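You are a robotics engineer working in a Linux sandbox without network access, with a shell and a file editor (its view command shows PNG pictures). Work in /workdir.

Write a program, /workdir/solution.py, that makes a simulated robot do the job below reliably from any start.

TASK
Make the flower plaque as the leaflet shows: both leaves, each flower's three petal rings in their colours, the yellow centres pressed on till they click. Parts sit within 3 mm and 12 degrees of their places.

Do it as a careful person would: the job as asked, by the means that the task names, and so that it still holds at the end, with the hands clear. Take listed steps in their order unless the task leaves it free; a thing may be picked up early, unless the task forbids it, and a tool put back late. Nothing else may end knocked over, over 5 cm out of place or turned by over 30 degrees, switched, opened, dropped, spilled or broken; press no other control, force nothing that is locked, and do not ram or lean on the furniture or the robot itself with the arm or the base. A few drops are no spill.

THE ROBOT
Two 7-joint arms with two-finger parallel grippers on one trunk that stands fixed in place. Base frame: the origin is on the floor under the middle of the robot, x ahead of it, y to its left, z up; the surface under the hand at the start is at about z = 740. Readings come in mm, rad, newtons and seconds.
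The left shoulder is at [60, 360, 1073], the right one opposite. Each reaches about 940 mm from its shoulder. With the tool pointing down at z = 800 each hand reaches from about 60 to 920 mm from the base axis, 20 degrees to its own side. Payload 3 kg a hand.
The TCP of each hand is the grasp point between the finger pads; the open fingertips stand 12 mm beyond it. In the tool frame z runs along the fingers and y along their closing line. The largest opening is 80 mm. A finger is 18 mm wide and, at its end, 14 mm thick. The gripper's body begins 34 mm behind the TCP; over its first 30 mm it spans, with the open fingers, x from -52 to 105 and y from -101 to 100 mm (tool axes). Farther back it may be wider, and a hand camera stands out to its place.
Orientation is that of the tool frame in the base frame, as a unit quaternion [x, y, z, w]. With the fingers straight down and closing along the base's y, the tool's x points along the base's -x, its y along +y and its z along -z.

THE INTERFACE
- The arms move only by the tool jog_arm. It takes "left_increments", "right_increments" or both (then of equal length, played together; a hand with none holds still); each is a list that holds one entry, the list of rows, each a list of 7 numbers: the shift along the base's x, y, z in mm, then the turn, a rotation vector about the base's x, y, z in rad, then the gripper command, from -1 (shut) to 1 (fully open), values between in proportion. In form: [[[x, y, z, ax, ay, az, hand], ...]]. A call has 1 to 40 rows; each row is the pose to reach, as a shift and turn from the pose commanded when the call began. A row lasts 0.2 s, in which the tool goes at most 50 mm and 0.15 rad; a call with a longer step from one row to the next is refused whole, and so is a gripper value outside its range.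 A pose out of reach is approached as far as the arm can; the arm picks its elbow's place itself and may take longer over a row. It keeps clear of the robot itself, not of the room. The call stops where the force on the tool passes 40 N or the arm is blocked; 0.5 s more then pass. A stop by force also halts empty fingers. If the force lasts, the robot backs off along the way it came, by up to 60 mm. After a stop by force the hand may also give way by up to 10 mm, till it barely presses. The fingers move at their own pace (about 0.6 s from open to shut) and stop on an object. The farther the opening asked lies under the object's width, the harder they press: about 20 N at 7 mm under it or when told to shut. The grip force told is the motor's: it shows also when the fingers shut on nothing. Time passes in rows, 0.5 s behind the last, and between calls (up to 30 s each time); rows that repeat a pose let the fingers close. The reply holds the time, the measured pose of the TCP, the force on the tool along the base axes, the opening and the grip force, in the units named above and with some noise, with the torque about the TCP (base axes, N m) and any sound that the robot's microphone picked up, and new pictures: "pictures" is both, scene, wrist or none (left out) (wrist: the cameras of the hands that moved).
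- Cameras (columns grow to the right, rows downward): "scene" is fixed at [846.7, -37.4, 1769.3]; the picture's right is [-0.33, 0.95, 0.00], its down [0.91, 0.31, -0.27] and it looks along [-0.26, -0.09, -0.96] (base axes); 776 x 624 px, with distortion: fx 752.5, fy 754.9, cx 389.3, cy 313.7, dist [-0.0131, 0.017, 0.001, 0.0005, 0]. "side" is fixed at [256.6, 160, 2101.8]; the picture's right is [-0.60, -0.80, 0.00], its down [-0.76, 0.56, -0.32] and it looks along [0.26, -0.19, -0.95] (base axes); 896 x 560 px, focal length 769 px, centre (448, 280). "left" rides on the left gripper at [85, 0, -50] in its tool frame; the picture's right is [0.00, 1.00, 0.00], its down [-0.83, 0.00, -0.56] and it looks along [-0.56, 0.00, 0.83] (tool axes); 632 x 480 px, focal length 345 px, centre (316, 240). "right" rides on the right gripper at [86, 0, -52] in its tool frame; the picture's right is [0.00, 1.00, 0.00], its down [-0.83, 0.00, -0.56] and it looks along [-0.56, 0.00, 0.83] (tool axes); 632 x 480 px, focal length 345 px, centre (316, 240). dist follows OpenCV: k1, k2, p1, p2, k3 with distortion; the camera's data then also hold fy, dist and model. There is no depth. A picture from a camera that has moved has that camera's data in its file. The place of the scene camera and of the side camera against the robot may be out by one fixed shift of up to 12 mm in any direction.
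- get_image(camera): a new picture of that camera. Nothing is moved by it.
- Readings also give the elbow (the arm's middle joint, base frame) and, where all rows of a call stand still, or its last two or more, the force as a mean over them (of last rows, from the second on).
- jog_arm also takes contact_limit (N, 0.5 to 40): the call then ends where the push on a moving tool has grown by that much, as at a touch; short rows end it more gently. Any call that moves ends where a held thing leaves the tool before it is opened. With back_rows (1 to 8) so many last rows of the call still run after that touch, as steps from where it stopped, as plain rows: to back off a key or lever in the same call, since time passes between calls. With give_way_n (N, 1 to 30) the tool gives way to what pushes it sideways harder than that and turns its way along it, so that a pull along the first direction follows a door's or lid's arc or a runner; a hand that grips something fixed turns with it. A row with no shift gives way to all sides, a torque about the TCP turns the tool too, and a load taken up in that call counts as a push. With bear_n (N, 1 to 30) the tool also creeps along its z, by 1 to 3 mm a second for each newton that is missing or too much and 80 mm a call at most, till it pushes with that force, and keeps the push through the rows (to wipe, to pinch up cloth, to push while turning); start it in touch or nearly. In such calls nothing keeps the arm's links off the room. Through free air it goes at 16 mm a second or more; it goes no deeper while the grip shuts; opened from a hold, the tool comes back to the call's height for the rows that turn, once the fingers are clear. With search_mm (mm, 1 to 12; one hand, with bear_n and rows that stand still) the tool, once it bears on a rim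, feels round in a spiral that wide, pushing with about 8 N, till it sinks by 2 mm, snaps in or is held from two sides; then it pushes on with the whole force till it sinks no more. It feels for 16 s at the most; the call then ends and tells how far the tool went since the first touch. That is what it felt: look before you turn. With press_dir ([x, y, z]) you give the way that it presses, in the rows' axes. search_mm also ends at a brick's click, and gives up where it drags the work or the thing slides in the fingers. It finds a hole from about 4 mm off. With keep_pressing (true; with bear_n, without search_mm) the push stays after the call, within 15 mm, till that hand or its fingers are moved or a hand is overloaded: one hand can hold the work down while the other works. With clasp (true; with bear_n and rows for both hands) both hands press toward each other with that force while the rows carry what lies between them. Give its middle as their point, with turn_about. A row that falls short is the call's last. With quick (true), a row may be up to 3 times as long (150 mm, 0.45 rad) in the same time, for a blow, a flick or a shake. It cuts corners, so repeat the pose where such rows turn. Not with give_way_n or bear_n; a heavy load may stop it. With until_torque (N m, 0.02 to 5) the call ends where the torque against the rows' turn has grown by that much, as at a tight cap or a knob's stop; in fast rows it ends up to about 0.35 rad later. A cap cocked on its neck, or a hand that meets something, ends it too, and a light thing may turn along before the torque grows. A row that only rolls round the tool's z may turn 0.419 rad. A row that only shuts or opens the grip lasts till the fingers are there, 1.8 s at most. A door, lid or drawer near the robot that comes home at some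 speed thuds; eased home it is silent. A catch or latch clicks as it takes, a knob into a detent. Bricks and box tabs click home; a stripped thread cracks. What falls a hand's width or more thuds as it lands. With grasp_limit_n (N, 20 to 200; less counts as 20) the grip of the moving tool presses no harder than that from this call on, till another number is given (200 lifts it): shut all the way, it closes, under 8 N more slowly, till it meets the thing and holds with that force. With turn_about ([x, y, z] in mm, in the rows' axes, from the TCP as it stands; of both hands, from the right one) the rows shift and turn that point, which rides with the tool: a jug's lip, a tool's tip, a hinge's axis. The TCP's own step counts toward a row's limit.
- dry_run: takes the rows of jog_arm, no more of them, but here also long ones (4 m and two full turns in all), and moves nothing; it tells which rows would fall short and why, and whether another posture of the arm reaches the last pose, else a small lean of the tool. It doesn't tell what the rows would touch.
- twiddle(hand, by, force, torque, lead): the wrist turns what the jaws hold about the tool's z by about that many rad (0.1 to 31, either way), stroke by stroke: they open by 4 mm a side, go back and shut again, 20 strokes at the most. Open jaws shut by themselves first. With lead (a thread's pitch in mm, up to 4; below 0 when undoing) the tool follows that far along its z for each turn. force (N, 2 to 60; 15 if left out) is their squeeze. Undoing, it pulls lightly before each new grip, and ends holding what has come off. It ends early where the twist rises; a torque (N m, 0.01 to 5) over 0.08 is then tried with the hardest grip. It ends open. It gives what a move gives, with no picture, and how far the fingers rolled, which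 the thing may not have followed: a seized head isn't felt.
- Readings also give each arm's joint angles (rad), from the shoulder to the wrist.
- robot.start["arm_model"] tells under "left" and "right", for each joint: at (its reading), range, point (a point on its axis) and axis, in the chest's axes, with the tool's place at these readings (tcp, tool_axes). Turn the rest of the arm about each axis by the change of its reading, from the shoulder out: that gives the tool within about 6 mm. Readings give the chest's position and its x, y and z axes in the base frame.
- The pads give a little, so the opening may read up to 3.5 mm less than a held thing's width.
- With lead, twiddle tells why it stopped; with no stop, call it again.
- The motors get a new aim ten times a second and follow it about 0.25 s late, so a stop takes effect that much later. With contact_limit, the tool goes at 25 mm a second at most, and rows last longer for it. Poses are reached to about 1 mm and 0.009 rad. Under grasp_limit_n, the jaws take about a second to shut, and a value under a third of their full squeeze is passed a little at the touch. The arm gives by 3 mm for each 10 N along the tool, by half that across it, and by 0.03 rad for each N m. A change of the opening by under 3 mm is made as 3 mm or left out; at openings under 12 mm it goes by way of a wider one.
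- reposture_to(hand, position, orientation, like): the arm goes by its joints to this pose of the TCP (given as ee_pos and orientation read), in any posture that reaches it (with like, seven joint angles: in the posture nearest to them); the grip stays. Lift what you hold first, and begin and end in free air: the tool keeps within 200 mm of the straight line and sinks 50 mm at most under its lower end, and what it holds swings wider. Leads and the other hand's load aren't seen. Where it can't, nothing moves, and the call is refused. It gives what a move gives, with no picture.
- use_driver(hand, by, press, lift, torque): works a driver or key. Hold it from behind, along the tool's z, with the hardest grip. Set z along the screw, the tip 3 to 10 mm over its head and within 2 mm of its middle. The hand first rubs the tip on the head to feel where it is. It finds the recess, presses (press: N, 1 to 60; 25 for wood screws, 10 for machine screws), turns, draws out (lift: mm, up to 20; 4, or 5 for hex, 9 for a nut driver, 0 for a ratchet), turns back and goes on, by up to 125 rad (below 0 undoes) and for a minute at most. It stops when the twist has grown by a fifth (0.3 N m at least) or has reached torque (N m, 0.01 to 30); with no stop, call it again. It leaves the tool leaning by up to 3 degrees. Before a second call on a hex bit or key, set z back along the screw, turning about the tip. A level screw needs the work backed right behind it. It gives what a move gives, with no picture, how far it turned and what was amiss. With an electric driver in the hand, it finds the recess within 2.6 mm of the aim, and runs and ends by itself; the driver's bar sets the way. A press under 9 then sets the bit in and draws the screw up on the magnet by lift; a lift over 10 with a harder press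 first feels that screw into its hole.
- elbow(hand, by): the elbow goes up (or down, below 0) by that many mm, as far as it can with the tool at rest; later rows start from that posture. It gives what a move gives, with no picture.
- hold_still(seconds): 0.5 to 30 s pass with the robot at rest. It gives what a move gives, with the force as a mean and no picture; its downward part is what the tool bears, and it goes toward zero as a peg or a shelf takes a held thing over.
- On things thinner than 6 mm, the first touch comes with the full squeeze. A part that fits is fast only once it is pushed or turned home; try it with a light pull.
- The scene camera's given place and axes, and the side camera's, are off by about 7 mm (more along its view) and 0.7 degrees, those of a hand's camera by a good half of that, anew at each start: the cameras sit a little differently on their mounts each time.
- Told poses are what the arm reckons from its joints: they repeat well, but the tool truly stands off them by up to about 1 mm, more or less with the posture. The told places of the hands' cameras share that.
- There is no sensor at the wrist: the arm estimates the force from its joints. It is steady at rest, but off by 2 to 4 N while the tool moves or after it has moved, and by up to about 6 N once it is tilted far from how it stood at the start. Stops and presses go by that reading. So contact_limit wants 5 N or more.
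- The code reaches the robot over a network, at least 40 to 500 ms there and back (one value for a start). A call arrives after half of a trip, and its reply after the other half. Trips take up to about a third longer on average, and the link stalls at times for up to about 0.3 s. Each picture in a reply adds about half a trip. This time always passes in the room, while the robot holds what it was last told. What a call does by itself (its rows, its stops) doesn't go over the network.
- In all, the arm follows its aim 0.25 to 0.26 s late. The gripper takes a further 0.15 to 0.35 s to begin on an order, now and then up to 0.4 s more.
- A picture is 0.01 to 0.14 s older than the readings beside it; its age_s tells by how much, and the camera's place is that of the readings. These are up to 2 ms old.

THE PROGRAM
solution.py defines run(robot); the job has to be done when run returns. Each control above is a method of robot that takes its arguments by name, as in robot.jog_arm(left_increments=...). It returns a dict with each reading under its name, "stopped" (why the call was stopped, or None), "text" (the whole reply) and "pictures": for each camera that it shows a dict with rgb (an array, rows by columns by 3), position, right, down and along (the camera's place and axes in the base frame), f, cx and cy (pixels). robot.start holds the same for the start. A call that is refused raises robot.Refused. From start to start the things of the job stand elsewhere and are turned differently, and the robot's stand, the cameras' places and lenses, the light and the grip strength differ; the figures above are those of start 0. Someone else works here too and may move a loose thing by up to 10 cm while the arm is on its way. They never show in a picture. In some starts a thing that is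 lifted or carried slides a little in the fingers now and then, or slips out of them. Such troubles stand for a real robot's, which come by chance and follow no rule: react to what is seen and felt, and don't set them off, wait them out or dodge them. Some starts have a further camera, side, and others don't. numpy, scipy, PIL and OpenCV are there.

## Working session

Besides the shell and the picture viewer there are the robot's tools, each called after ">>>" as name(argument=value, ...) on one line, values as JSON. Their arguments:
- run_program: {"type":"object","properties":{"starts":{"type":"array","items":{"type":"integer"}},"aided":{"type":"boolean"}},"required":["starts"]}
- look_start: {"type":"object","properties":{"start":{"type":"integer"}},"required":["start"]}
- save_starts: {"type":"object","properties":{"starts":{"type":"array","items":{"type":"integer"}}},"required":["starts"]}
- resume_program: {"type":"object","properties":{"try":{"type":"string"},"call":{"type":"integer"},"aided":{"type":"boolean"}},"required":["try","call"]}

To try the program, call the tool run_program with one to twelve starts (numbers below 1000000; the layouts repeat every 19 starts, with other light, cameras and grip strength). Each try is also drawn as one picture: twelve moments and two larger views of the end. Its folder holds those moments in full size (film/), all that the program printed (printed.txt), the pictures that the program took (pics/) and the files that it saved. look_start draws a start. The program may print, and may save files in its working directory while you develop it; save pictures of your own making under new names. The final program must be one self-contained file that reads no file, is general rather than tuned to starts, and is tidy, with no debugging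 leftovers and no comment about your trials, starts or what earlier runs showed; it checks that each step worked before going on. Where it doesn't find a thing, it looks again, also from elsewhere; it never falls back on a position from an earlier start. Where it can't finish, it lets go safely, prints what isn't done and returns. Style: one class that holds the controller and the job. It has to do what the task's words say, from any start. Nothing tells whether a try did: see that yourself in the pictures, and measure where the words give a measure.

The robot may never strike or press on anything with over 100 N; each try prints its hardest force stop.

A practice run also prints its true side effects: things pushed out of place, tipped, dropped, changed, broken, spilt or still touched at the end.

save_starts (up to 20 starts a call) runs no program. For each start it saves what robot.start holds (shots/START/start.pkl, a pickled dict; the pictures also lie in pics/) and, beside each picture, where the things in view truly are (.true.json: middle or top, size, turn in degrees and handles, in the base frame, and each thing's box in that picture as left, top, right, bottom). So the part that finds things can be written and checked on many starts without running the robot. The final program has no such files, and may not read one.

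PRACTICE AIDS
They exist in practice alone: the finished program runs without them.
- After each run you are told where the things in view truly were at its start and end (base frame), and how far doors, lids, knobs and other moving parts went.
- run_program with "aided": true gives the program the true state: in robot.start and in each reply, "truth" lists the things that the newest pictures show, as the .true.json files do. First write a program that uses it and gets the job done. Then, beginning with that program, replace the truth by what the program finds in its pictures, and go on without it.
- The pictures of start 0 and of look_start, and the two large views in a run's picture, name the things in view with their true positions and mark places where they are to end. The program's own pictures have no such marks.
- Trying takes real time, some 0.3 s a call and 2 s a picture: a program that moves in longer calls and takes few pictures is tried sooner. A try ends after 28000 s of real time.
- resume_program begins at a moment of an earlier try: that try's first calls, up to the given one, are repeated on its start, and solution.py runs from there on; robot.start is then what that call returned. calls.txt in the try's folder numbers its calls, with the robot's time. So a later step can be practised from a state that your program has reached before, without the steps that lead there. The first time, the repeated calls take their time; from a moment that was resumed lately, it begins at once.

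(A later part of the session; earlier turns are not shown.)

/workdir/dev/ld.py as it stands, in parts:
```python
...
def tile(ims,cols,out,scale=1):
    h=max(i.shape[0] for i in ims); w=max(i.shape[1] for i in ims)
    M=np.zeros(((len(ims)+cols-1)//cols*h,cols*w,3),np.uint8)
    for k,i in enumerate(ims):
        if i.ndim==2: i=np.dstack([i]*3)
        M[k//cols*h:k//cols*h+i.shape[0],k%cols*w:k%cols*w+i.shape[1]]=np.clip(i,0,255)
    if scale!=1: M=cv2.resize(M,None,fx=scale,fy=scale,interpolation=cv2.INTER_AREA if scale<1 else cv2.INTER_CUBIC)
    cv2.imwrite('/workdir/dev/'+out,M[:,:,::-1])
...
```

>>> run_program(starts=[133,134,135,136,137,138,139,140,141,142], aided=false)

```text
start 133: the program ran to its end; ended at 672 s after 271 calls; force stops 0; side effects: none; picture: runs/020_start133/film.png
truly, at the start (base frame, mm): die-cut leaf middle [768.0, -75.0, 757.0], turned -87.0 degrees; die-cut leaf middle [768.0, -185.0, 757.0], turned -94.0 degrees; large pink petal ring middle [676.0, -397.0, 754.0], turned -3.0 degrees; large cream petal ring middle [763.0, 155.0, 754.0], turned -6.0 degrees; large purple petal ring middle [726.0, 41.0, 754.0], turned 172.0 degrees; medium cream petal ring middle [529.0, -85.0, 750.0], turned 110.0 degrees; medium purple petal ring middle [642.0, -322.0, 753.0], turned 55.0 degrees; medium pink petal ring middle [785.0, -396.0, 753.0], turned -58.0 degrees; small purple petal ring middle [814.0, -270.0, 752.0], turned 113.0 degrees; small pink petal ring middle [526.0, 42.0, 746.0], turned 160.0 degrees; small cream petal ring middle [608.0, -402.0, 752.0], turned -4.0 degrees; flower centre middle [577.0, -273.0, 755.0], turned -2.0 degrees; flower centre middle [547.0, 166.0, 755.0], turned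 -32.0 degrees; flower centre middle [619.0, 75.0, 755.0], turned -161.0 degrees; tag-shaped plaque middle [663.0, -130.0, 765.0], turned -90.0 degrees; flower project board middle [675.0, -130.0, 748.0], turned -90.0 degrees
truly, at the end (base frame, mm): die-cut leaf middle [632.0, -145.0, 761.0], turned 99.0 degrees; die-cut leaf middle [694.0, -76.0, 761.0], turned 75.0 degrees; large pink petal ring middle [649.0, -64.0, 766.0], turned 30.0 degrees; large cream petal ring middle [681.0, -135.0, 766.0], turned -19.0 degrees; large purple petal ring middle [650.0, -209.0, 766.0], turned 172.0 degrees; medium cream petal ring middle [649.0, -63.0, 770.0], turned -180.0 degrees; medium purple petal ring middle [681.0, -136.0, 770.0], turned 71.0 degrees; medium pink petal ring middle [649.0, -209.0, 770.0], turned -38.0 degrees; small purple petal ring middle [650.0, -63.0, 774.0], turned 150.0 degrees; small pink petal ring middle [681.0, -135.0, 774.0], turned 161.0 degrees; small cream petal ring middle [649.0, -209.0, 774.0], turned 52.0 degrees; flower centre middle [649.0, -63.0, 783.0], turned 18.0 degrees; flower centre middle [649.0, -209.0, 783.0], turned -51.0 degrees; flower centre middle [681.0, -135.0, 783.0], turned -170.0 degrees
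the medium cream ring: the right arm was stopped on its way: stopped in row 7 (right hand): the held thing left the tool; the commanded pose is now the measured one
The plaque is made.

start 134: the program ran to its end; ended at 667 s after 244 calls; force stops 0; side effects: none; picture: runs/020_start134/film.png
truly, at the start (base frame, mm): die-cut leaf middle [718.0, -125.0, 757.0], turned -87.0 degrees; die-cut leaf middle [718.0, -235.0, 757.0], turned -94.0 degrees; large pink petal ring middle [530.0, -368.0, 754.0], turned -90.0 degrees; large cream petal ring middle [632.0, 148.0, 750.0], turned 2.0 degrees; large purple petal ring middle [663.0, 37.0, 754.0], turned -9.0 degrees; medium cream petal ring middle [489.0, -44.0, 753.0], turned -20.0 degrees; medium purple petal ring middle [639.0, -349.0, 753.0], turned 172.0 degrees; medium pink petal ring middle [499.0, -297.0, 753.0], turned 140.0 degrees; small purple petal ring middle [742.0, -306.0, 752.0], turned 29.0 degrees; small pink petal ring middle [764.0, 93.0, 752.0], turned -2.0 degrees; small cream petal ring middle [538.0, -458.0, 752.0], turned -43.0 degrees; flower centre middle [520.0, 72.0, 755.0], turned 69.0 degrees; flower centre middle [577.0, 108.0, 755.0], turned -107.0 degrees; flower centre middle [507.0, -229.0, 755.0], turned -54.0 degrees; tag-shaped plaque middle [613.0, -180.0, 765.0], turned -90.0 degrees; flower project board middle [625.0, -180.0, 748.0], turned -90.0 degrees
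truly, at the end (base frame, mm): die-cut leaf middle [582.0, -194.0, 761.0], turned 99.0 degrees; die-cut leaf middle [645.0, -125.0, 761.0], turned 75.0 degrees; large pink petal ring middle [600.0, -112.0, 766.0], turned -31.0 degrees; large cream petal ring middle [632.0, -184.0, 766.0], turned -19.0 degrees; large purple petal ring middle [600.0, -258.0, 766.0], turned -8.0 degrees; medium cream petal ring middle [599.0, -112.0, 770.0], turned 1.0 degrees; medium purple petal ring middle [632.0, -184.0, 770.0], turned -169.0 degrees; medium pink petal ring middle [600.0, -258.0, 770.0], turned 143.0 degrees; small purple petal ring middle [600.0, -112.0, 774.0], turned 90.0 degrees; small pink petal ring middle [632.0, -184.0, 774.0], turned -19.0 degrees; small cream petal ring middle [600.0, -259.0, 774.0], turned -9.0 degrees; flower centre middle [632.0, -184.0, 783.0], turned 40.0 degrees; flower centre middle [600.0, -258.0, 783.0], turned -126.0 degrees; flower centre middle [600.0, -112.0, 783.0], turned -34.0 degrees
The plaque is made.

start 135: the program ran to its end; ended at 645 s after 251 calls; force stops 0; side effects: none; picture: runs/020_start135/film.png
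truly, at the start (base frame, mm): die-cut leaf middle [718.0, -175.0, 757.0], turned -87.0 degrees; die-cut leaf middle [718.0, -285.0, 757.0], turned -94.0 degrees; large pink petal ring middle [489.0, -431.0, 754.0], turned 25.0 degrees; large cream petal ring middle [617.0, -13.0, 754.0], turned -178.0 degrees; large purple petal ring middle [740.0, -43.0, 754.0], turned -97.0 degrees; medium cream petal ring middle [479.0, -196.0, 749.0], turned -26.0 degrees; medium purple petal ring middle [649.0, -438.0, 753.0], turned 175.0 degrees; medium pink petal ring middle [597.0, -535.0, 753.0], turned 172.0 degrees; small purple petal ring middle [729.0, -360.0, 752.0], turned -180.0 degrees; small pink petal ring middle [532.0, 89.0, 752.0], turned -136.0 degrees; small cream petal ring middle [519.0, -512.0, 752.0], turned 30.0 degrees; flower centre middle [742.0, 15.0, 755.0], turned -99.0 degrees; flower centre middle [514.0, -594.0, 747.0], turned -178.0 degrees; flower centre middle [488.0, -256.0, 755.0], turned 37.0 degrees; tag-shaped plaque middle [613.0, -230.0, 765.0], turned -90.0 degrees; flower project board middle [625.0, -230.0, 748.0], turned -90.0 degrees
truly, at the end (base frame, mm): die-cut leaf middle [581.0, -246.0, 761.0], turned 99.0 degrees; die-cut leaf middle [643.0, -175.0, 761.0], turned 75.0 degrees; large pink petal ring middle [599.0, -163.0, 766.0], turned 30.0 degrees; large cream petal ring middle [630.0, -236.0, 766.0], turned 160.0 degrees; large purple petal ring middle [599.0, -309.0, 766.0], turned -128.0 degrees; medium cream petal ring middle [599.0, -163.0, 770.0], turned 0.0 degrees; medium purple petal ring middle [631.0, -235.0, 770.0], turned -169.0 degrees; medium pink petal ring middle [598.0, -310.0, 770.0], turned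 -158.0 degrees; small purple petal ring middle [599.0, -163.0, 774.0], turned -150.0 degrees; small pink petal ring middle [630.0, -235.0, 774.0], turned -139.0 degrees; small cream petal ring middle [599.0, -309.0, 774.0], turned 52.0 degrees; flower centre middle [599.0, -309.0, 783.0], turned -137.0 degrees; flower centre middle [631.0, -235.0, 783.0], turned 136.0 degrees; flower centre middle [599.0, -163.0, 783.0], turned 37.0 degrees; tag-shaped plaque middle [613.0, -229.0, 765.0], turned -90.0 degrees; flower project board middle [625.0, -230.0, 748.0], turned -90.0 degrees
The plaque is made.

start 136: the program ran to its end; ended at 684 s after 261 calls; force stops 0; side effects: none; picture: runs/020_start136/film.png
truly, at the start (base frame, mm): die-cut leaf middle [768.0, -75.0, 757.0], turned -87.0 degrees; die-cut leaf middle [768.0, -185.0, 757.0], turned -94.0 degrees; large pink petal ring middle [527.0, -249.0, 750.0], turned -20.0 degrees; large cream petal ring middle [710.0, 176.0, 754.0], turned -47.0 degrees; large purple petal ring middle [798.0, 21.0, 754.0], turned 72.0 degrees; medium cream petal ring middle [565.0, 155.0, 753.0], turned -37.0 degrees; medium purple petal ring middle [761.0, -399.0, 753.0], turned 69.0 degrees; medium pink petal ring middle [667.0, -431.0, 753.0], turned -89.0 degrees; small purple petal ring middle [770.0, -289.0, 752.0], turned 87.0 degrees; small pink petal ring middle [537.0, -5.0, 752.0], turned -36.0 degrees; small cream petal ring middle [543.0, -402.0, 752.0], turned 98.0 degrees; flower centre middle [585.0, -139.0, 755.0], turned 66.0 degrees; flower centre middle [523.0, -307.0, 747.0], turned -26.0 degrees; flower centre middle [646.0, 79.0, 755.0], turned 28.0 degrees; tag-shaped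 plaque middle [663.0, -130.0, 765.0], turned -90.0 degrees; flower project board middle [675.0, -130.0, 748.0], turned -90.0 degrees
truly, at the end (base frame, mm): die-cut leaf middle [631.0, -145.0, 761.0], turned 99.0 degrees; die-cut leaf middle [694.0, -75.0, 761.0], turned 75.0 degrees; large pink petal ring middle [649.0, -63.0, 766.0], turned -30.0 degrees; large cream petal ring middle [681.0, -136.0, 766.0], turned -79.0 degrees; large purple petal ring middle [648.0, -210.0, 766.0], turned 52.0 degrees; medium cream petal ring middle [649.0, -64.0, 770.0], turned -60.0 degrees; medium purple petal ring middle [681.0, -136.0, 770.0], turned 71.0 degrees; medium pink petal ring middle [648.0, -210.0, 770.0], turned -98.0 degrees; small purple petal ring middle [649.0, -63.0, 774.0], turned 90.0 degrees; small pink petal ring middle [681.0, -136.0, 774.0], turned -79.0 degrees; small cream petal ring middle [648.0, -210.0, 774.0], turned 111.0 degrees; flower centre middle [681.0, -136.0, 783.0], turned 56.0 degrees; flower centre middle [649.0, -64.0, 783.0], turned -24.0 degrees; flower centre middle [648.0, -210.0, 783.0], turned 10.0 degrees
the small cream ring: the right arm was stopped on its way: stopped in row 7 (right hand): the held thing left the tool; the commanded pose is now the measured one
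centre 1: it is no longer where it was
The plaque is made.

start 137: the program ran to its end; ended at 878 s after 343 calls; force stops 0; side effects: none; picture: runs/020_start137/film.png
truly, at the start (base frame, mm): die-cut leaf middle [818.0, -75.0, 757.0], turned -87.0 degrees; die-cut leaf middle [818.0, -185.0, 757.0], turned -94.0 degrees; large pink petal ring middle [844.0, -416.0, 754.0], turned 116.0 degrees; large cream petal ring middle [633.0, 75.0, 754.0], turned -88.0 degrees; large purple petal ring middle [822.0, 13.0, 754.0], turned -136.0 degrees; medium cream petal ring middle [590.0, -15.0, 753.0], turned 93.0 degrees; medium purple petal ring middle [574.0, -348.0, 747.0], turned -92.0 degrees; medium pink petal ring middle [684.0, -463.0, 746.0], turned -18.0 degrees; small purple petal ring middle [820.0, -260.0, 752.0], turned -117.0 degrees; small pink petal ring middle [805.0, 177.0, 752.0], turned -48.0 degrees; small cream petal ring middle [663.0, -325.0, 752.0], turned 29.0 degrees; flower centre middle [759.0, 139.0, 755.0], turned -169.0 degrees; flower centre middle [623.0, -421.0, 755.0], turned -104.0 degrees; flower centre middle [572.0, -227.0, 747.0], turned -99.0 degrees; tag-shaped plaque middle [713.0, -130.0, 765.0], turned -90.0 degrees; flower project board middle [725.0, -130.0, 748.0], turned -90.0 degrees
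truly, at the end (base frame, mm): die-cut leaf middle [681.0, -144.0, 761.0], turned 99.0 degrees; die-cut leaf middle [744.0, -74.0, 761.0], turned 75.0 degrees; large pink petal ring middle [700.0, -63.0, 766.0], turned 150.0 degrees; large cream petal ring middle [732.0, -135.0, 766.0], turned -79.0 degrees; large purple petal ring middle [700.0, -209.0, 766.0], turned 172.0 degrees; medium cream petal ring middle [699.0, -62.0, 770.0], turned -60.0 degrees; medium purple petal ring middle [732.0, -135.0, 770.0], turned -49.0 degrees; medium pink petal ring middle [700.0, -208.0, 770.0], turned -38.0 degrees; small purple petal ring middle [700.0, -62.0, 774.0], turned -90.0 degrees; small pink petal ring middle [732.0, -135.0, 774.0], turned -79.0 degrees; small cream petal ring middle [700.0, -208.0, 774.0], turned 52.0 degrees; flower centre middle [700.0, -208.0, 783.0], turned 163.0 degrees; flower centre middle [732.0, -134.0, 783.0], turned -73.0 degrees; flower centre middle [700.0, -62.0, 783.0], turned -79.0 degrees
leaf 1: the right arm was stopped on its way: stopped in row 12 (right hand): the held thing left the tool; the commanded pose is now the measured one
leaf 1: it is not between the fingers
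the medium cream ring: the right arm was stopped on its way: stopped in row 8 (right hand): the held thing left the tool; the commanded pose is now the measured one
the medium purple ring: it is no longer where it was
The plaque is made.

start 138: the program ran to its end; ended at 710 s after 278 calls; force stops 0; side effects: none; picture: runs/020_start138/film.png
truly, at the start (base frame, mm): die-cut leaf middle [718.0, -125.0, 757.0], turned -87.0 degrees; die-cut leaf middle [718.0, -235.0, 757.0], turned -94.0 degrees; large pink petal ring middle [678.0, -506.0, 750.0], turned -118.0 degrees; large cream petal ring middle [516.0, 145.0, 752.0], turned -8.0 degrees; large purple petal ring middle [683.0, 26.0, 754.0], turned 129.0 degrees; medium cream petal ring middle [695.0, 138.0, 753.0], turned -126.0 degrees; medium purple petal ring middle [480.0, -174.0, 751.0], turned 146.0 degrees; medium pink petal ring middle [473.0, -508.0, 746.0], turned -61.0 degrees; small purple petal ring middle [755.0, -379.0, 752.0], turned -164.0 degrees; small pink petal ring middle [586.0, -4.0, 752.0], turned 110.0 degrees; small cream petal ring middle [516.0, -429.0, 752.0], turned -18.0 degrees; flower centre middle [502.0, -226.0, 755.0], turned 105.0 degrees; flower centre middle [524.0, 84.0, 755.0], turned 140.0 degrees; flower centre middle [464.0, -136.0, 747.0], turned -147.0 degrees; tag-shaped plaque middle [613.0, -180.0, 765.0], turned -90.0 degrees; flower project board middle [625.0, -180.0, 748.0], turned -90.0 degrees
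truly, at the end (base frame, mm): die-cut leaf middle [581.0, -195.0, 761.0], turned 98.0 degrees; die-cut leaf middle [645.0, -126.0, 761.0], turned 75.0 degrees; large pink petal ring middle [600.0, -113.0, 766.0], turned -91.0 degrees; large cream petal ring middle [631.0, -185.0, 766.0], turned -20.0 degrees; large purple petal ring middle [599.0, -260.0, 766.0], turned 112.0 degrees; medium cream petal ring middle [600.0, -113.0, 770.0], turned -120.0 degrees; medium purple petal ring middle [632.0, -186.0, 770.0], turned -169.0 degrees; medium pink petal ring middle [600.0, -259.0, 770.0], turned 22.0 degrees; small purple petal ring middle [600.0, -113.0, 774.0], turned -151.0 degrees; small pink petal ring middle [632.0, -186.0, 774.0], turned 100.0 degrees; small cream petal ring middle [600.0, -259.0, 774.0], turned -8.0 degrees; flower centre middle [600.0, -113.0, 783.0], turned 124.0 degrees; flower centre middle [599.0, -259.0, 783.0], turned 125.0 degrees; flower centre middle [632.0, -186.0, 783.0], turned 139.0 degrees
the small pink ring: it is not between the fingers
The plaque is made.

start 139: the program ran to its end; ended at 734 s after 266 calls; force stops 0; side effects: none; picture: runs/020_start139/film.png
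truly, at the start (base frame, mm): die-cut leaf middle [768.0, -75.0, 757.0], turned -87.0 degrees; die-cut leaf middle [768.0, -185.0, 757.0], turned -94.0 degrees; large pink petal ring middle [529.0, -296.0, 751.0], turned -49.0 degrees; large cream petal ring middle [542.0, 150.0, 754.0], turned 177.0 degrees; large purple petal ring middle [729.0, 61.0, 754.0], turned 62.0 degrees; medium cream petal ring middle [601.0, 71.0, 753.0], turned 167.0 degrees; medium purple petal ring middle [660.0, -353.0, 753.0], turned 51.0 degrees; medium pink petal ring middle [736.0, -405.0, 753.0], turned -108.0 degrees; small purple petal ring middle [734.0, -339.0, 752.0], turned -143.0 degrees; small pink petal ring middle [554.0, 6.0, 752.0], turned 41.0 degrees; small cream petal ring middle [679.0, -429.0, 752.0], turned -97.0 degrees; flower centre middle [755.0, 124.0, 755.0], turned -47.0 degrees; flower centre middle [639.0, -459.0, 747.0], turned 4.0 degrees; flower centre middle [530.0, -479.0, 747.0], turned -90.0 degrees; tag-shaped plaque middle [663.0, -130.0, 765.0], turned -90.0 degrees; flower project board middle [675.0, -130.0, 748.0], turned -90.0 degrees
truly, at the end (base frame, mm): die-cut leaf middle [632.0, -146.0, 761.0], turned 99.0 degrees; die-cut leaf middle [695.0, -76.0, 761.0], turned 75.0 degrees; large pink petal ring middle [650.0, -64.0, 766.0], turned -30.0 degrees; large cream petal ring middle [682.0, -137.0, 766.0], turned 161.0 degrees; large purple petal ring middle [650.0, -210.0, 766.0], turned 52.0 degrees; medium cream petal ring middle [650.0, -65.0, 770.0], turned 120.0 degrees; medium purple petal ring middle [682.0, -137.0, 770.0], turned 71.0 degrees; medium pink petal ring middle [650.0, -211.0, 770.0], turned -98.0 degrees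; small purple petal ring middle [650.0, -64.0, 774.0], turned -150.0 degrees; small pink petal ring middle [682.0, -137.0, 774.0], turned 41.0 degrees; small cream petal ring middle [649.0, -211.0, 774.0], turned -68.0 degrees; flower centre middle [650.0, -210.0, 783.0], turned -75.0 degrees; flower centre middle [682.0, -136.0, 783.0], turned 35.0 degrees; flower centre middle [650.0, -64.0, 783.0], turned 35.0 degrees
The plaque is made.

start 140: the program ran to its end; ended at 627 s after 237 calls; force stops 0; side effects: none; picture: runs/020_start140/film.png
truly, at the start (base frame, mm): die-cut leaf middle [768.0, -75.0, 757.0], turned -87.0 degrees; die-cut leaf middle [768.0, -185.0, 757.0], turned -94.0 degrees; large pink petal ring middle [562.0, -290.0, 754.0], turned 86.0 degrees; large cream petal ring middle [669.0, 111.0, 754.0], turned 153.0 degrees; large purple petal ring middle [782.0, 79.0, 754.0], turned -98.0 degrees; medium cream petal ring middle [583.0, 162.0, 753.0], turned 152.0 degrees; medium purple petal ring middle [623.0, -426.0, 753.0], turned -90.0 degrees; medium pink petal ring middle [714.0, -406.0, 753.0], turned -146.0 degrees; small purple petal ring middle [775.0, -284.0, 752.0], turned -86.0 degrees; small pink petal ring middle [688.0, 37.0, 752.0], turned 131.0 degrees; small cream petal ring middle [522.0, -137.0, 745.0], turned -80.0 degrees; flower centre middle [580.0, -9.0, 755.0], turned -56.0 degrees; flower centre middle [604.0, -347.0, 755.0], turned 47.0 degrees; flower centre middle [540.0, -3.0, 755.0], turned 65.0 degrees; tag-shaped plaque middle [663.0, -130.0, 765.0], turned -90.0 degrees; flower project board middle [675.0, -130.0, 748.0], turned -90.0 degrees
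truly, at the end (base frame, mm): die-cut leaf middle [631.0, -145.0, 761.0], turned 98.0 degrees; die-cut leaf middle [693.0, -76.0, 761.0], turned 75.0 degrees; large pink petal ring middle [649.0, -64.0, 766.0], turned 90.0 degrees; large cream petal ring middle [681.0, -135.0, 766.0], turned 161.0 degrees; large purple petal ring middle [649.0, -209.0, 766.0], turned -128.0 degrees; medium cream petal ring middle [650.0, -63.0, 770.0], turned 120.0 degrees; medium purple petal ring middle [681.0, -136.0, 770.0], turned -49.0 degrees; medium pink petal ring middle [649.0, -210.0, 770.0], turned -98.0 degrees; small purple petal ring middle [650.0, -64.0, 774.0], turned -30.0 degrees; small pink petal ring middle [681.0, -136.0, 774.0], turned 101.0 degrees; small cream petal ring middle [648.0, -209.0, 774.0], turned -68.0 degrees; flower centre middle [649.0, -209.0, 783.0], turned -77.0 degrees; flower centre middle [649.0, -63.0, 783.0], turned 88.0 degrees; flower centre middle [681.0, -136.0, 783.0], turned 52.0 degrees
the large cream ring: it is no longer where it was
The plaque is made.

start 141: the program ran to its end; ended at 587 s after 235 calls; force stops 0; side effects: none; picture: runs/020_start141/film.png
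truly, at the start (base frame, mm): die-cut leaf middle [768.0, -125.0, 757.0], turned -87.0 degrees; die-cut leaf middle [768.0, -235.0, 757.0], turned -94.0 degrees; large pink petal ring middle [549.0, -185.0, 754.0], turned 69.0 degrees; large cream petal ring middle [556.0, -85.0, 754.0], turned 25.0 degrees; large purple petal ring middle [786.0, 16.0, 754.0], turned -83.0 degrees; medium cream petal ring middle [521.0, 43.0, 746.0], turned -139.0 degrees; medium purple petal ring middle [745.0, -455.0, 753.0], turned 34.0 degrees; medium pink petal ring middle [548.0, -506.0, 750.0], turned 17.0 degrees; small purple petal ring middle [751.0, -388.0, 752.0], turned -87.0 degrees; small pink petal ring middle [612.0, 128.0, 752.0], turned 114.0 degrees; small cream petal ring middle [609.0, -355.0, 752.0], turned -51.0 degrees; flower centre middle [596.0, 15.0, 755.0], turned 138.0 degrees; flower centre middle [557.0, -275.0, 755.0], turned -123.0 degrees; flower centre middle [764.0, -533.0, 747.0], turned 158.0 degrees; tag-shaped plaque middle [663.0, -180.0, 765.0], turned -90.0 degrees; flower project board middle [675.0, -180.0, 748.0], turned -90.0 degrees
truly, at the end (base frame, mm): die-cut leaf middle [631.0, -195.0, 761.0], turned 99.0 degrees; die-cut leaf middle [694.0, -124.0, 761.0], turned 75.0 degrees; large pink petal ring middle [649.0, -113.0, 766.0], turned 90.0 degrees; large cream petal ring middle [681.0, -185.0, 766.0], turned 41.0 degrees; large purple petal ring middle [650.0, -259.0, 766.0], turned -68.0 degrees; medium cream petal ring middle [649.0, -113.0, 770.0], turned -120.0 degrees; medium purple petal ring middle [681.0, -185.0, 770.0], turned 71.0 degrees; medium pink petal ring middle [649.0, -259.0, 770.0], turned 22.0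 degrees; small purple petal ring middle [649.0, -113.0, 774.0], turned -90.0 degrees; small pink petal ring middle [681.0, -185.0, 774.0], turned 101.0 degrees; small cream petal ring middle [649.0, -259.0, 774.0], turned -68.0 degrees; flower centre middle [681.0, -185.0, 783.0], turned 110.0 degrees; flower centre middle [649.0, -113.0, 783.0], turned -105.0 degrees; flower centre middle [649.0, -259.0, 783.0], turned 179.0 degrees
the small purple ring: it is not between the fingers
centre 1: it is not between the fingers
The plaque is made.

start 142: the program ran to its end; ended at 762 s after 258 calls; force stops 0; side effects: none; picture: runs/020_start142/film.png
truly, at the start (base frame, mm): die-cut leaf middle [768.0, -125.0, 757.0], turned -87.0 degrees; die-cut leaf middle [768.0, -235.0, 757.0], turned -94.0 degrees; large pink petal ring middle [556.0, -375.0, 754.0], turned 116.0 degrees; large cream petal ring middle [806.0, 81.0, 754.0], turned 104.0 degrees; large purple petal ring middle [785.0, -26.0, 754.0], turned 63.0 degrees; medium cream petal ring middle [579.0, 119.0, 753.0], turned 119.0 degrees; medium purple petal ring middle [526.0, -207.0, 749.0], turned 175.0 degrees; medium pink petal ring middle [730.0, -434.0, 753.0], turned 80.0 degrees; small purple petal ring middle [820.0, -179.0, 749.0], turned -177.0 degrees; small pink petal ring middle [544.0, 49.0, 752.0], turned -148.0 degrees; small cream petal ring middle [550.0, -458.0, 752.0], turned -149.0 degrees; flower centre middle [548.0, -270.0, 755.0], turned -133.0 degrees; flower centre middle [524.0, -84.0, 747.0], turned -155.0 degrees; flower centre middle [747.0, -484.0, 755.0], turned 25.0 degrees; tag-shaped plaque middle [663.0, -180.0, 765.0], turned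 -90.0 degrees; flower project board middle [675.0, -180.0, 748.0], turned -90.0 degrees
truly, at the end (base frame, mm): die-cut leaf middle [633.0, -195.0, 761.0], turned 98.0 degrees; die-cut leaf middle [695.0, -126.0, 761.0], turned 75.0 degrees; large pink petal ring middle [652.0, -113.0, 766.0], turned 150.0 degrees; large cream petal ring middle [683.0, -186.0, 766.0], turned 101.0 degrees; large purple petal ring middle [651.0, -259.0, 766.0], turned 51.0 degrees; medium cream petal ring middle [651.0, -114.0, 770.0], turned 60.0 degrees; medium purple petal ring middle [682.0, -186.0, 770.0], turned -169.0 degrees; medium pink petal ring middle [650.0, -259.0, 770.0], turned 81.0 degrees; small purple petal ring middle [651.0, -114.0, 774.0], turned -150.0 degrees; small pink petal ring middle [683.0, -186.0, 774.0], turned 160.0 degrees; small cream petal ring middle [651.0, -260.0, 774.0], turned -128.0 degrees; flower centre middle [651.0, -114.0, 783.0], turned -114.0 degrees; flower centre middle [683.0, -186.0, 783.0], turned 176.0 degrees; flower centre middle [650.0, -260.0, 783.0], turned 47.0 degrees
The plaque is made.
```

```bash
cd /workdir/runs; ls 020_start137 020_start137/film; ls 020_start137/pics | wc -l; cat 020_start137/printed.txt; head -5 020_start137/calls.txt
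```

```text
020_start137:
calls.txt
film
film.png
pics
printed.txt
solution.py

020_start137/film:
00_0s.png
01_28s.png
02_74s.png
03_106s.png
04_145s.png
05_219s.png
06_273s.png
07_385s.png
08_482s.png
09_598s.png
10_825s.png
11_878s.png
236
leaf 1: the right arm was stopped on its way: stopped in row 12 (right hand): the held thing left the tool; the commanded pose is now the measured one
leaf 1: it is not between the fingers
the medium cream ring: the right arm was stopped on its way: stopped in row 8 (right hand): the held thing left the tool; the commanded pose is now the measured one
the medium purple ring: it is no longer where it was
The plaque is made.
1 2.9 s jog_arm
2 5.1 s jog_arm
3 7.9 s jog_arm
4 9.9 s jog_arm
5 12.5 s jog_arm
```

View /workdir/runs/020_start137/film.png

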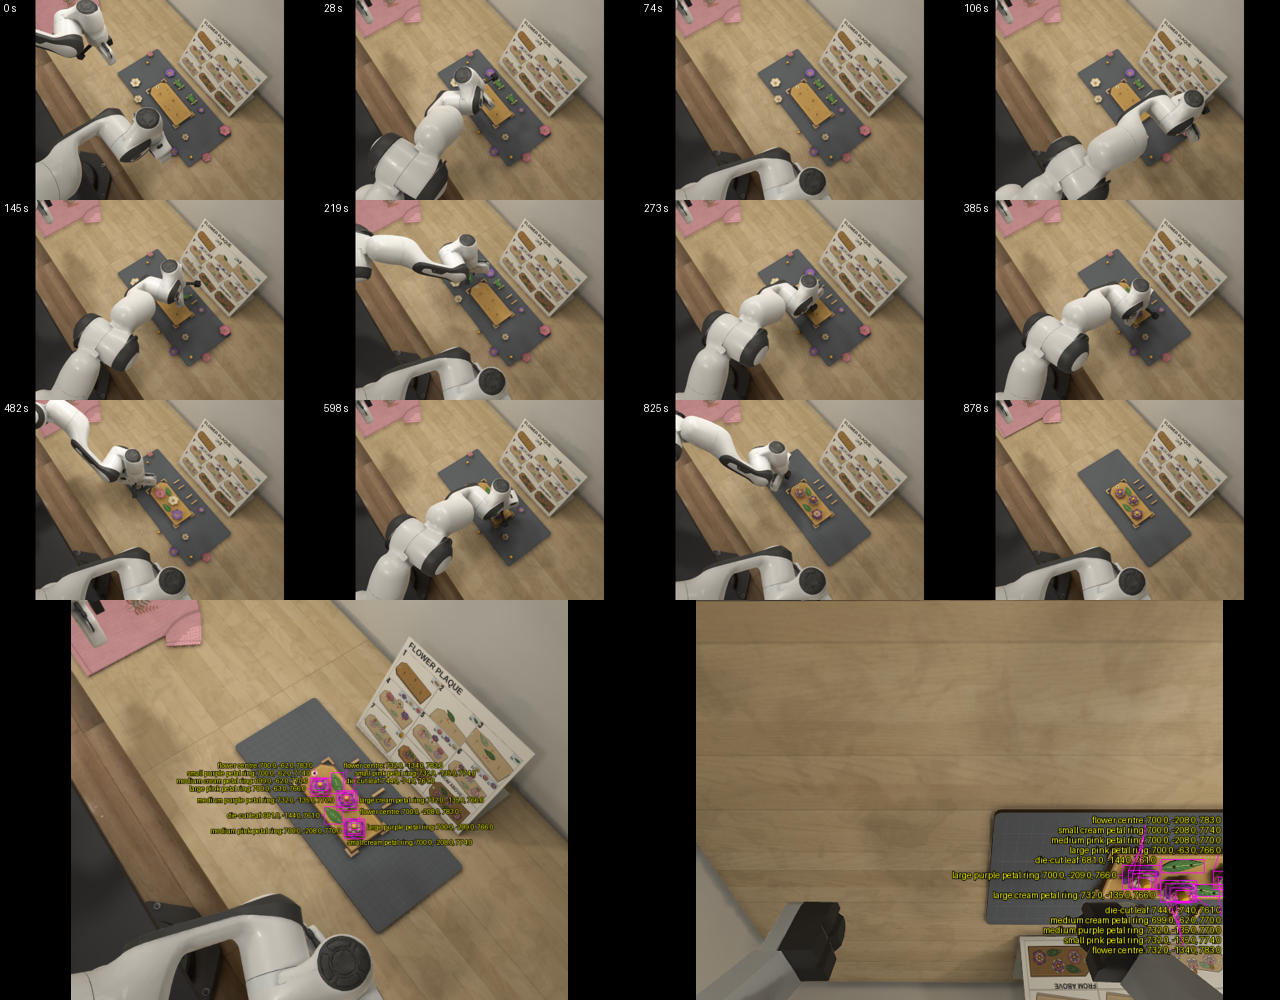

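```bash
cd /workdir/runs; ls 020_start137/pics | head -80 | grep png | tr '\n' ' '; cd /workdir/dev; cat > t11.py <<'EOF'
import sys
from ld import *
ims=[]
for d in sorted(glob.glob(f'/workdir/runs/{sys.argv[1]}*')):
    f=sorted(glob.glob(d+'/pics/*_right.png'))[-2]
    im=cv2.imread(f)[:,:,::-1].copy()[20:330]
    cv2.putText(im,d.split('start')[1],(5,25),0,0.9,(255,255,0),2); ims.append(im)
tile(ims,3,'a.png',0.85)
EOF
python3 t11.py 020_
```

```text
000_left.png 000_right.png 000_scene.png 000_side.png 002_right.png 004_right.png 005_right.png 006_right.png 008_right.png 009_right.png 012_right.png 015_right.png 019_left.png 021_left.png 022_left.png 024_left.png 026_left.png 027_left.png 031_right.png 032_right.png 034_right.png 035_right.png 038_right.png 041_right.png 043_right.png 046_right.png 057_right.png 060_right.png 061_right.png 069_right.png 072_right.png 073_right.png 097_right.png 098_right.png 104_right.png 110_right.png 111_right.png 112_right.png 119_right.png 123_right.png 
```

View /workdir/dev/a.png

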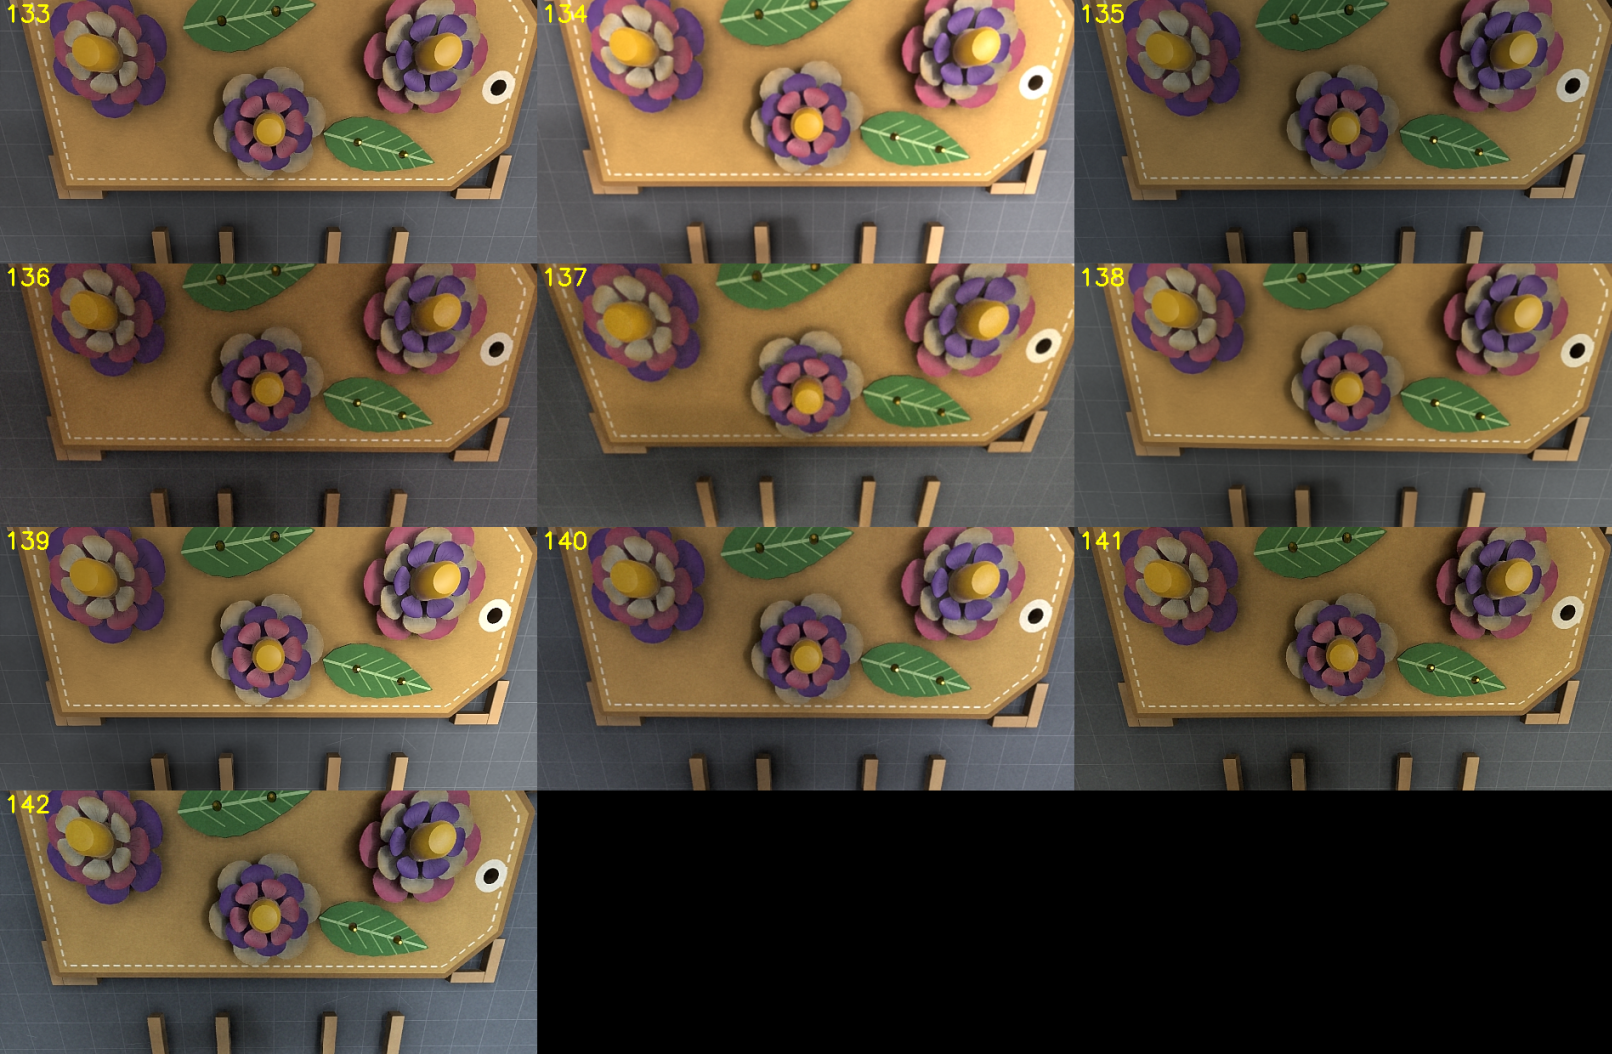

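```bash
cd /workdir/dev; cat > t12.py <<'EOF'
import sys
from ld import *
d=glob.glob(f'/workdir/runs/{sys.argv[1]}')[0]; a,b=int(sys.argv[2]),int(sys.argv[3])
ims=[]
for f in sorted(glob.glob(d+'/pics/*.png')):
    n=int(os.path.basename(f)[:3])
    if a<=n<=b:
        im=cv2.imread(f)[:,:,::-1].copy(); cv2.putText(im,os.path.basename(f)[:-4],(5,25),0,0.9,(255,255,0),2); ims.append(im)
tile(ims,4,'a.png',0.62)
EOF
python3 t12.py 020_start137 43 112; sed -n 44,75p /workdir/runs/020_start137/calls.txt | tr '\n' ';'
```

```text
44 151.9 s jog_arm;45 154.6 s jog_arm;46 156.4 s jog_arm;47 158.0 s jog_arm;48 159.2 s jog_arm;49 160.5 s jog_arm;50 162.6 s jog_arm;51 168.7 s jog_arm;52 170.3 s jog_arm;53 176.1 s jog_arm;54 177.3 s jog_arm;55 180.4 s jog_arm;56 182.2 s jog_arm;57 183.4 s jog_arm;58 188.9 s jog_arm;59 193.7 s jog_arm;60 195.7 s jog_arm;61 197.5 s jog_arm;62 199.2 s jog_arm;63 200.6 s jog_arm;64 201.8 s jog_arm;65 203.1 s elbow;66 207.9 s jog_arm;67 212.6 s jog_arm;68 215.2 s jog_arm;69 217.0 s jog_arm;70 218.3 s jog_arm;71 219.5 s jog_arm;72 223.3 s jog_arm;73 227.8 s jog_arm;74 231.1 s jog_arm;75 232.2 s jog_arm;
```

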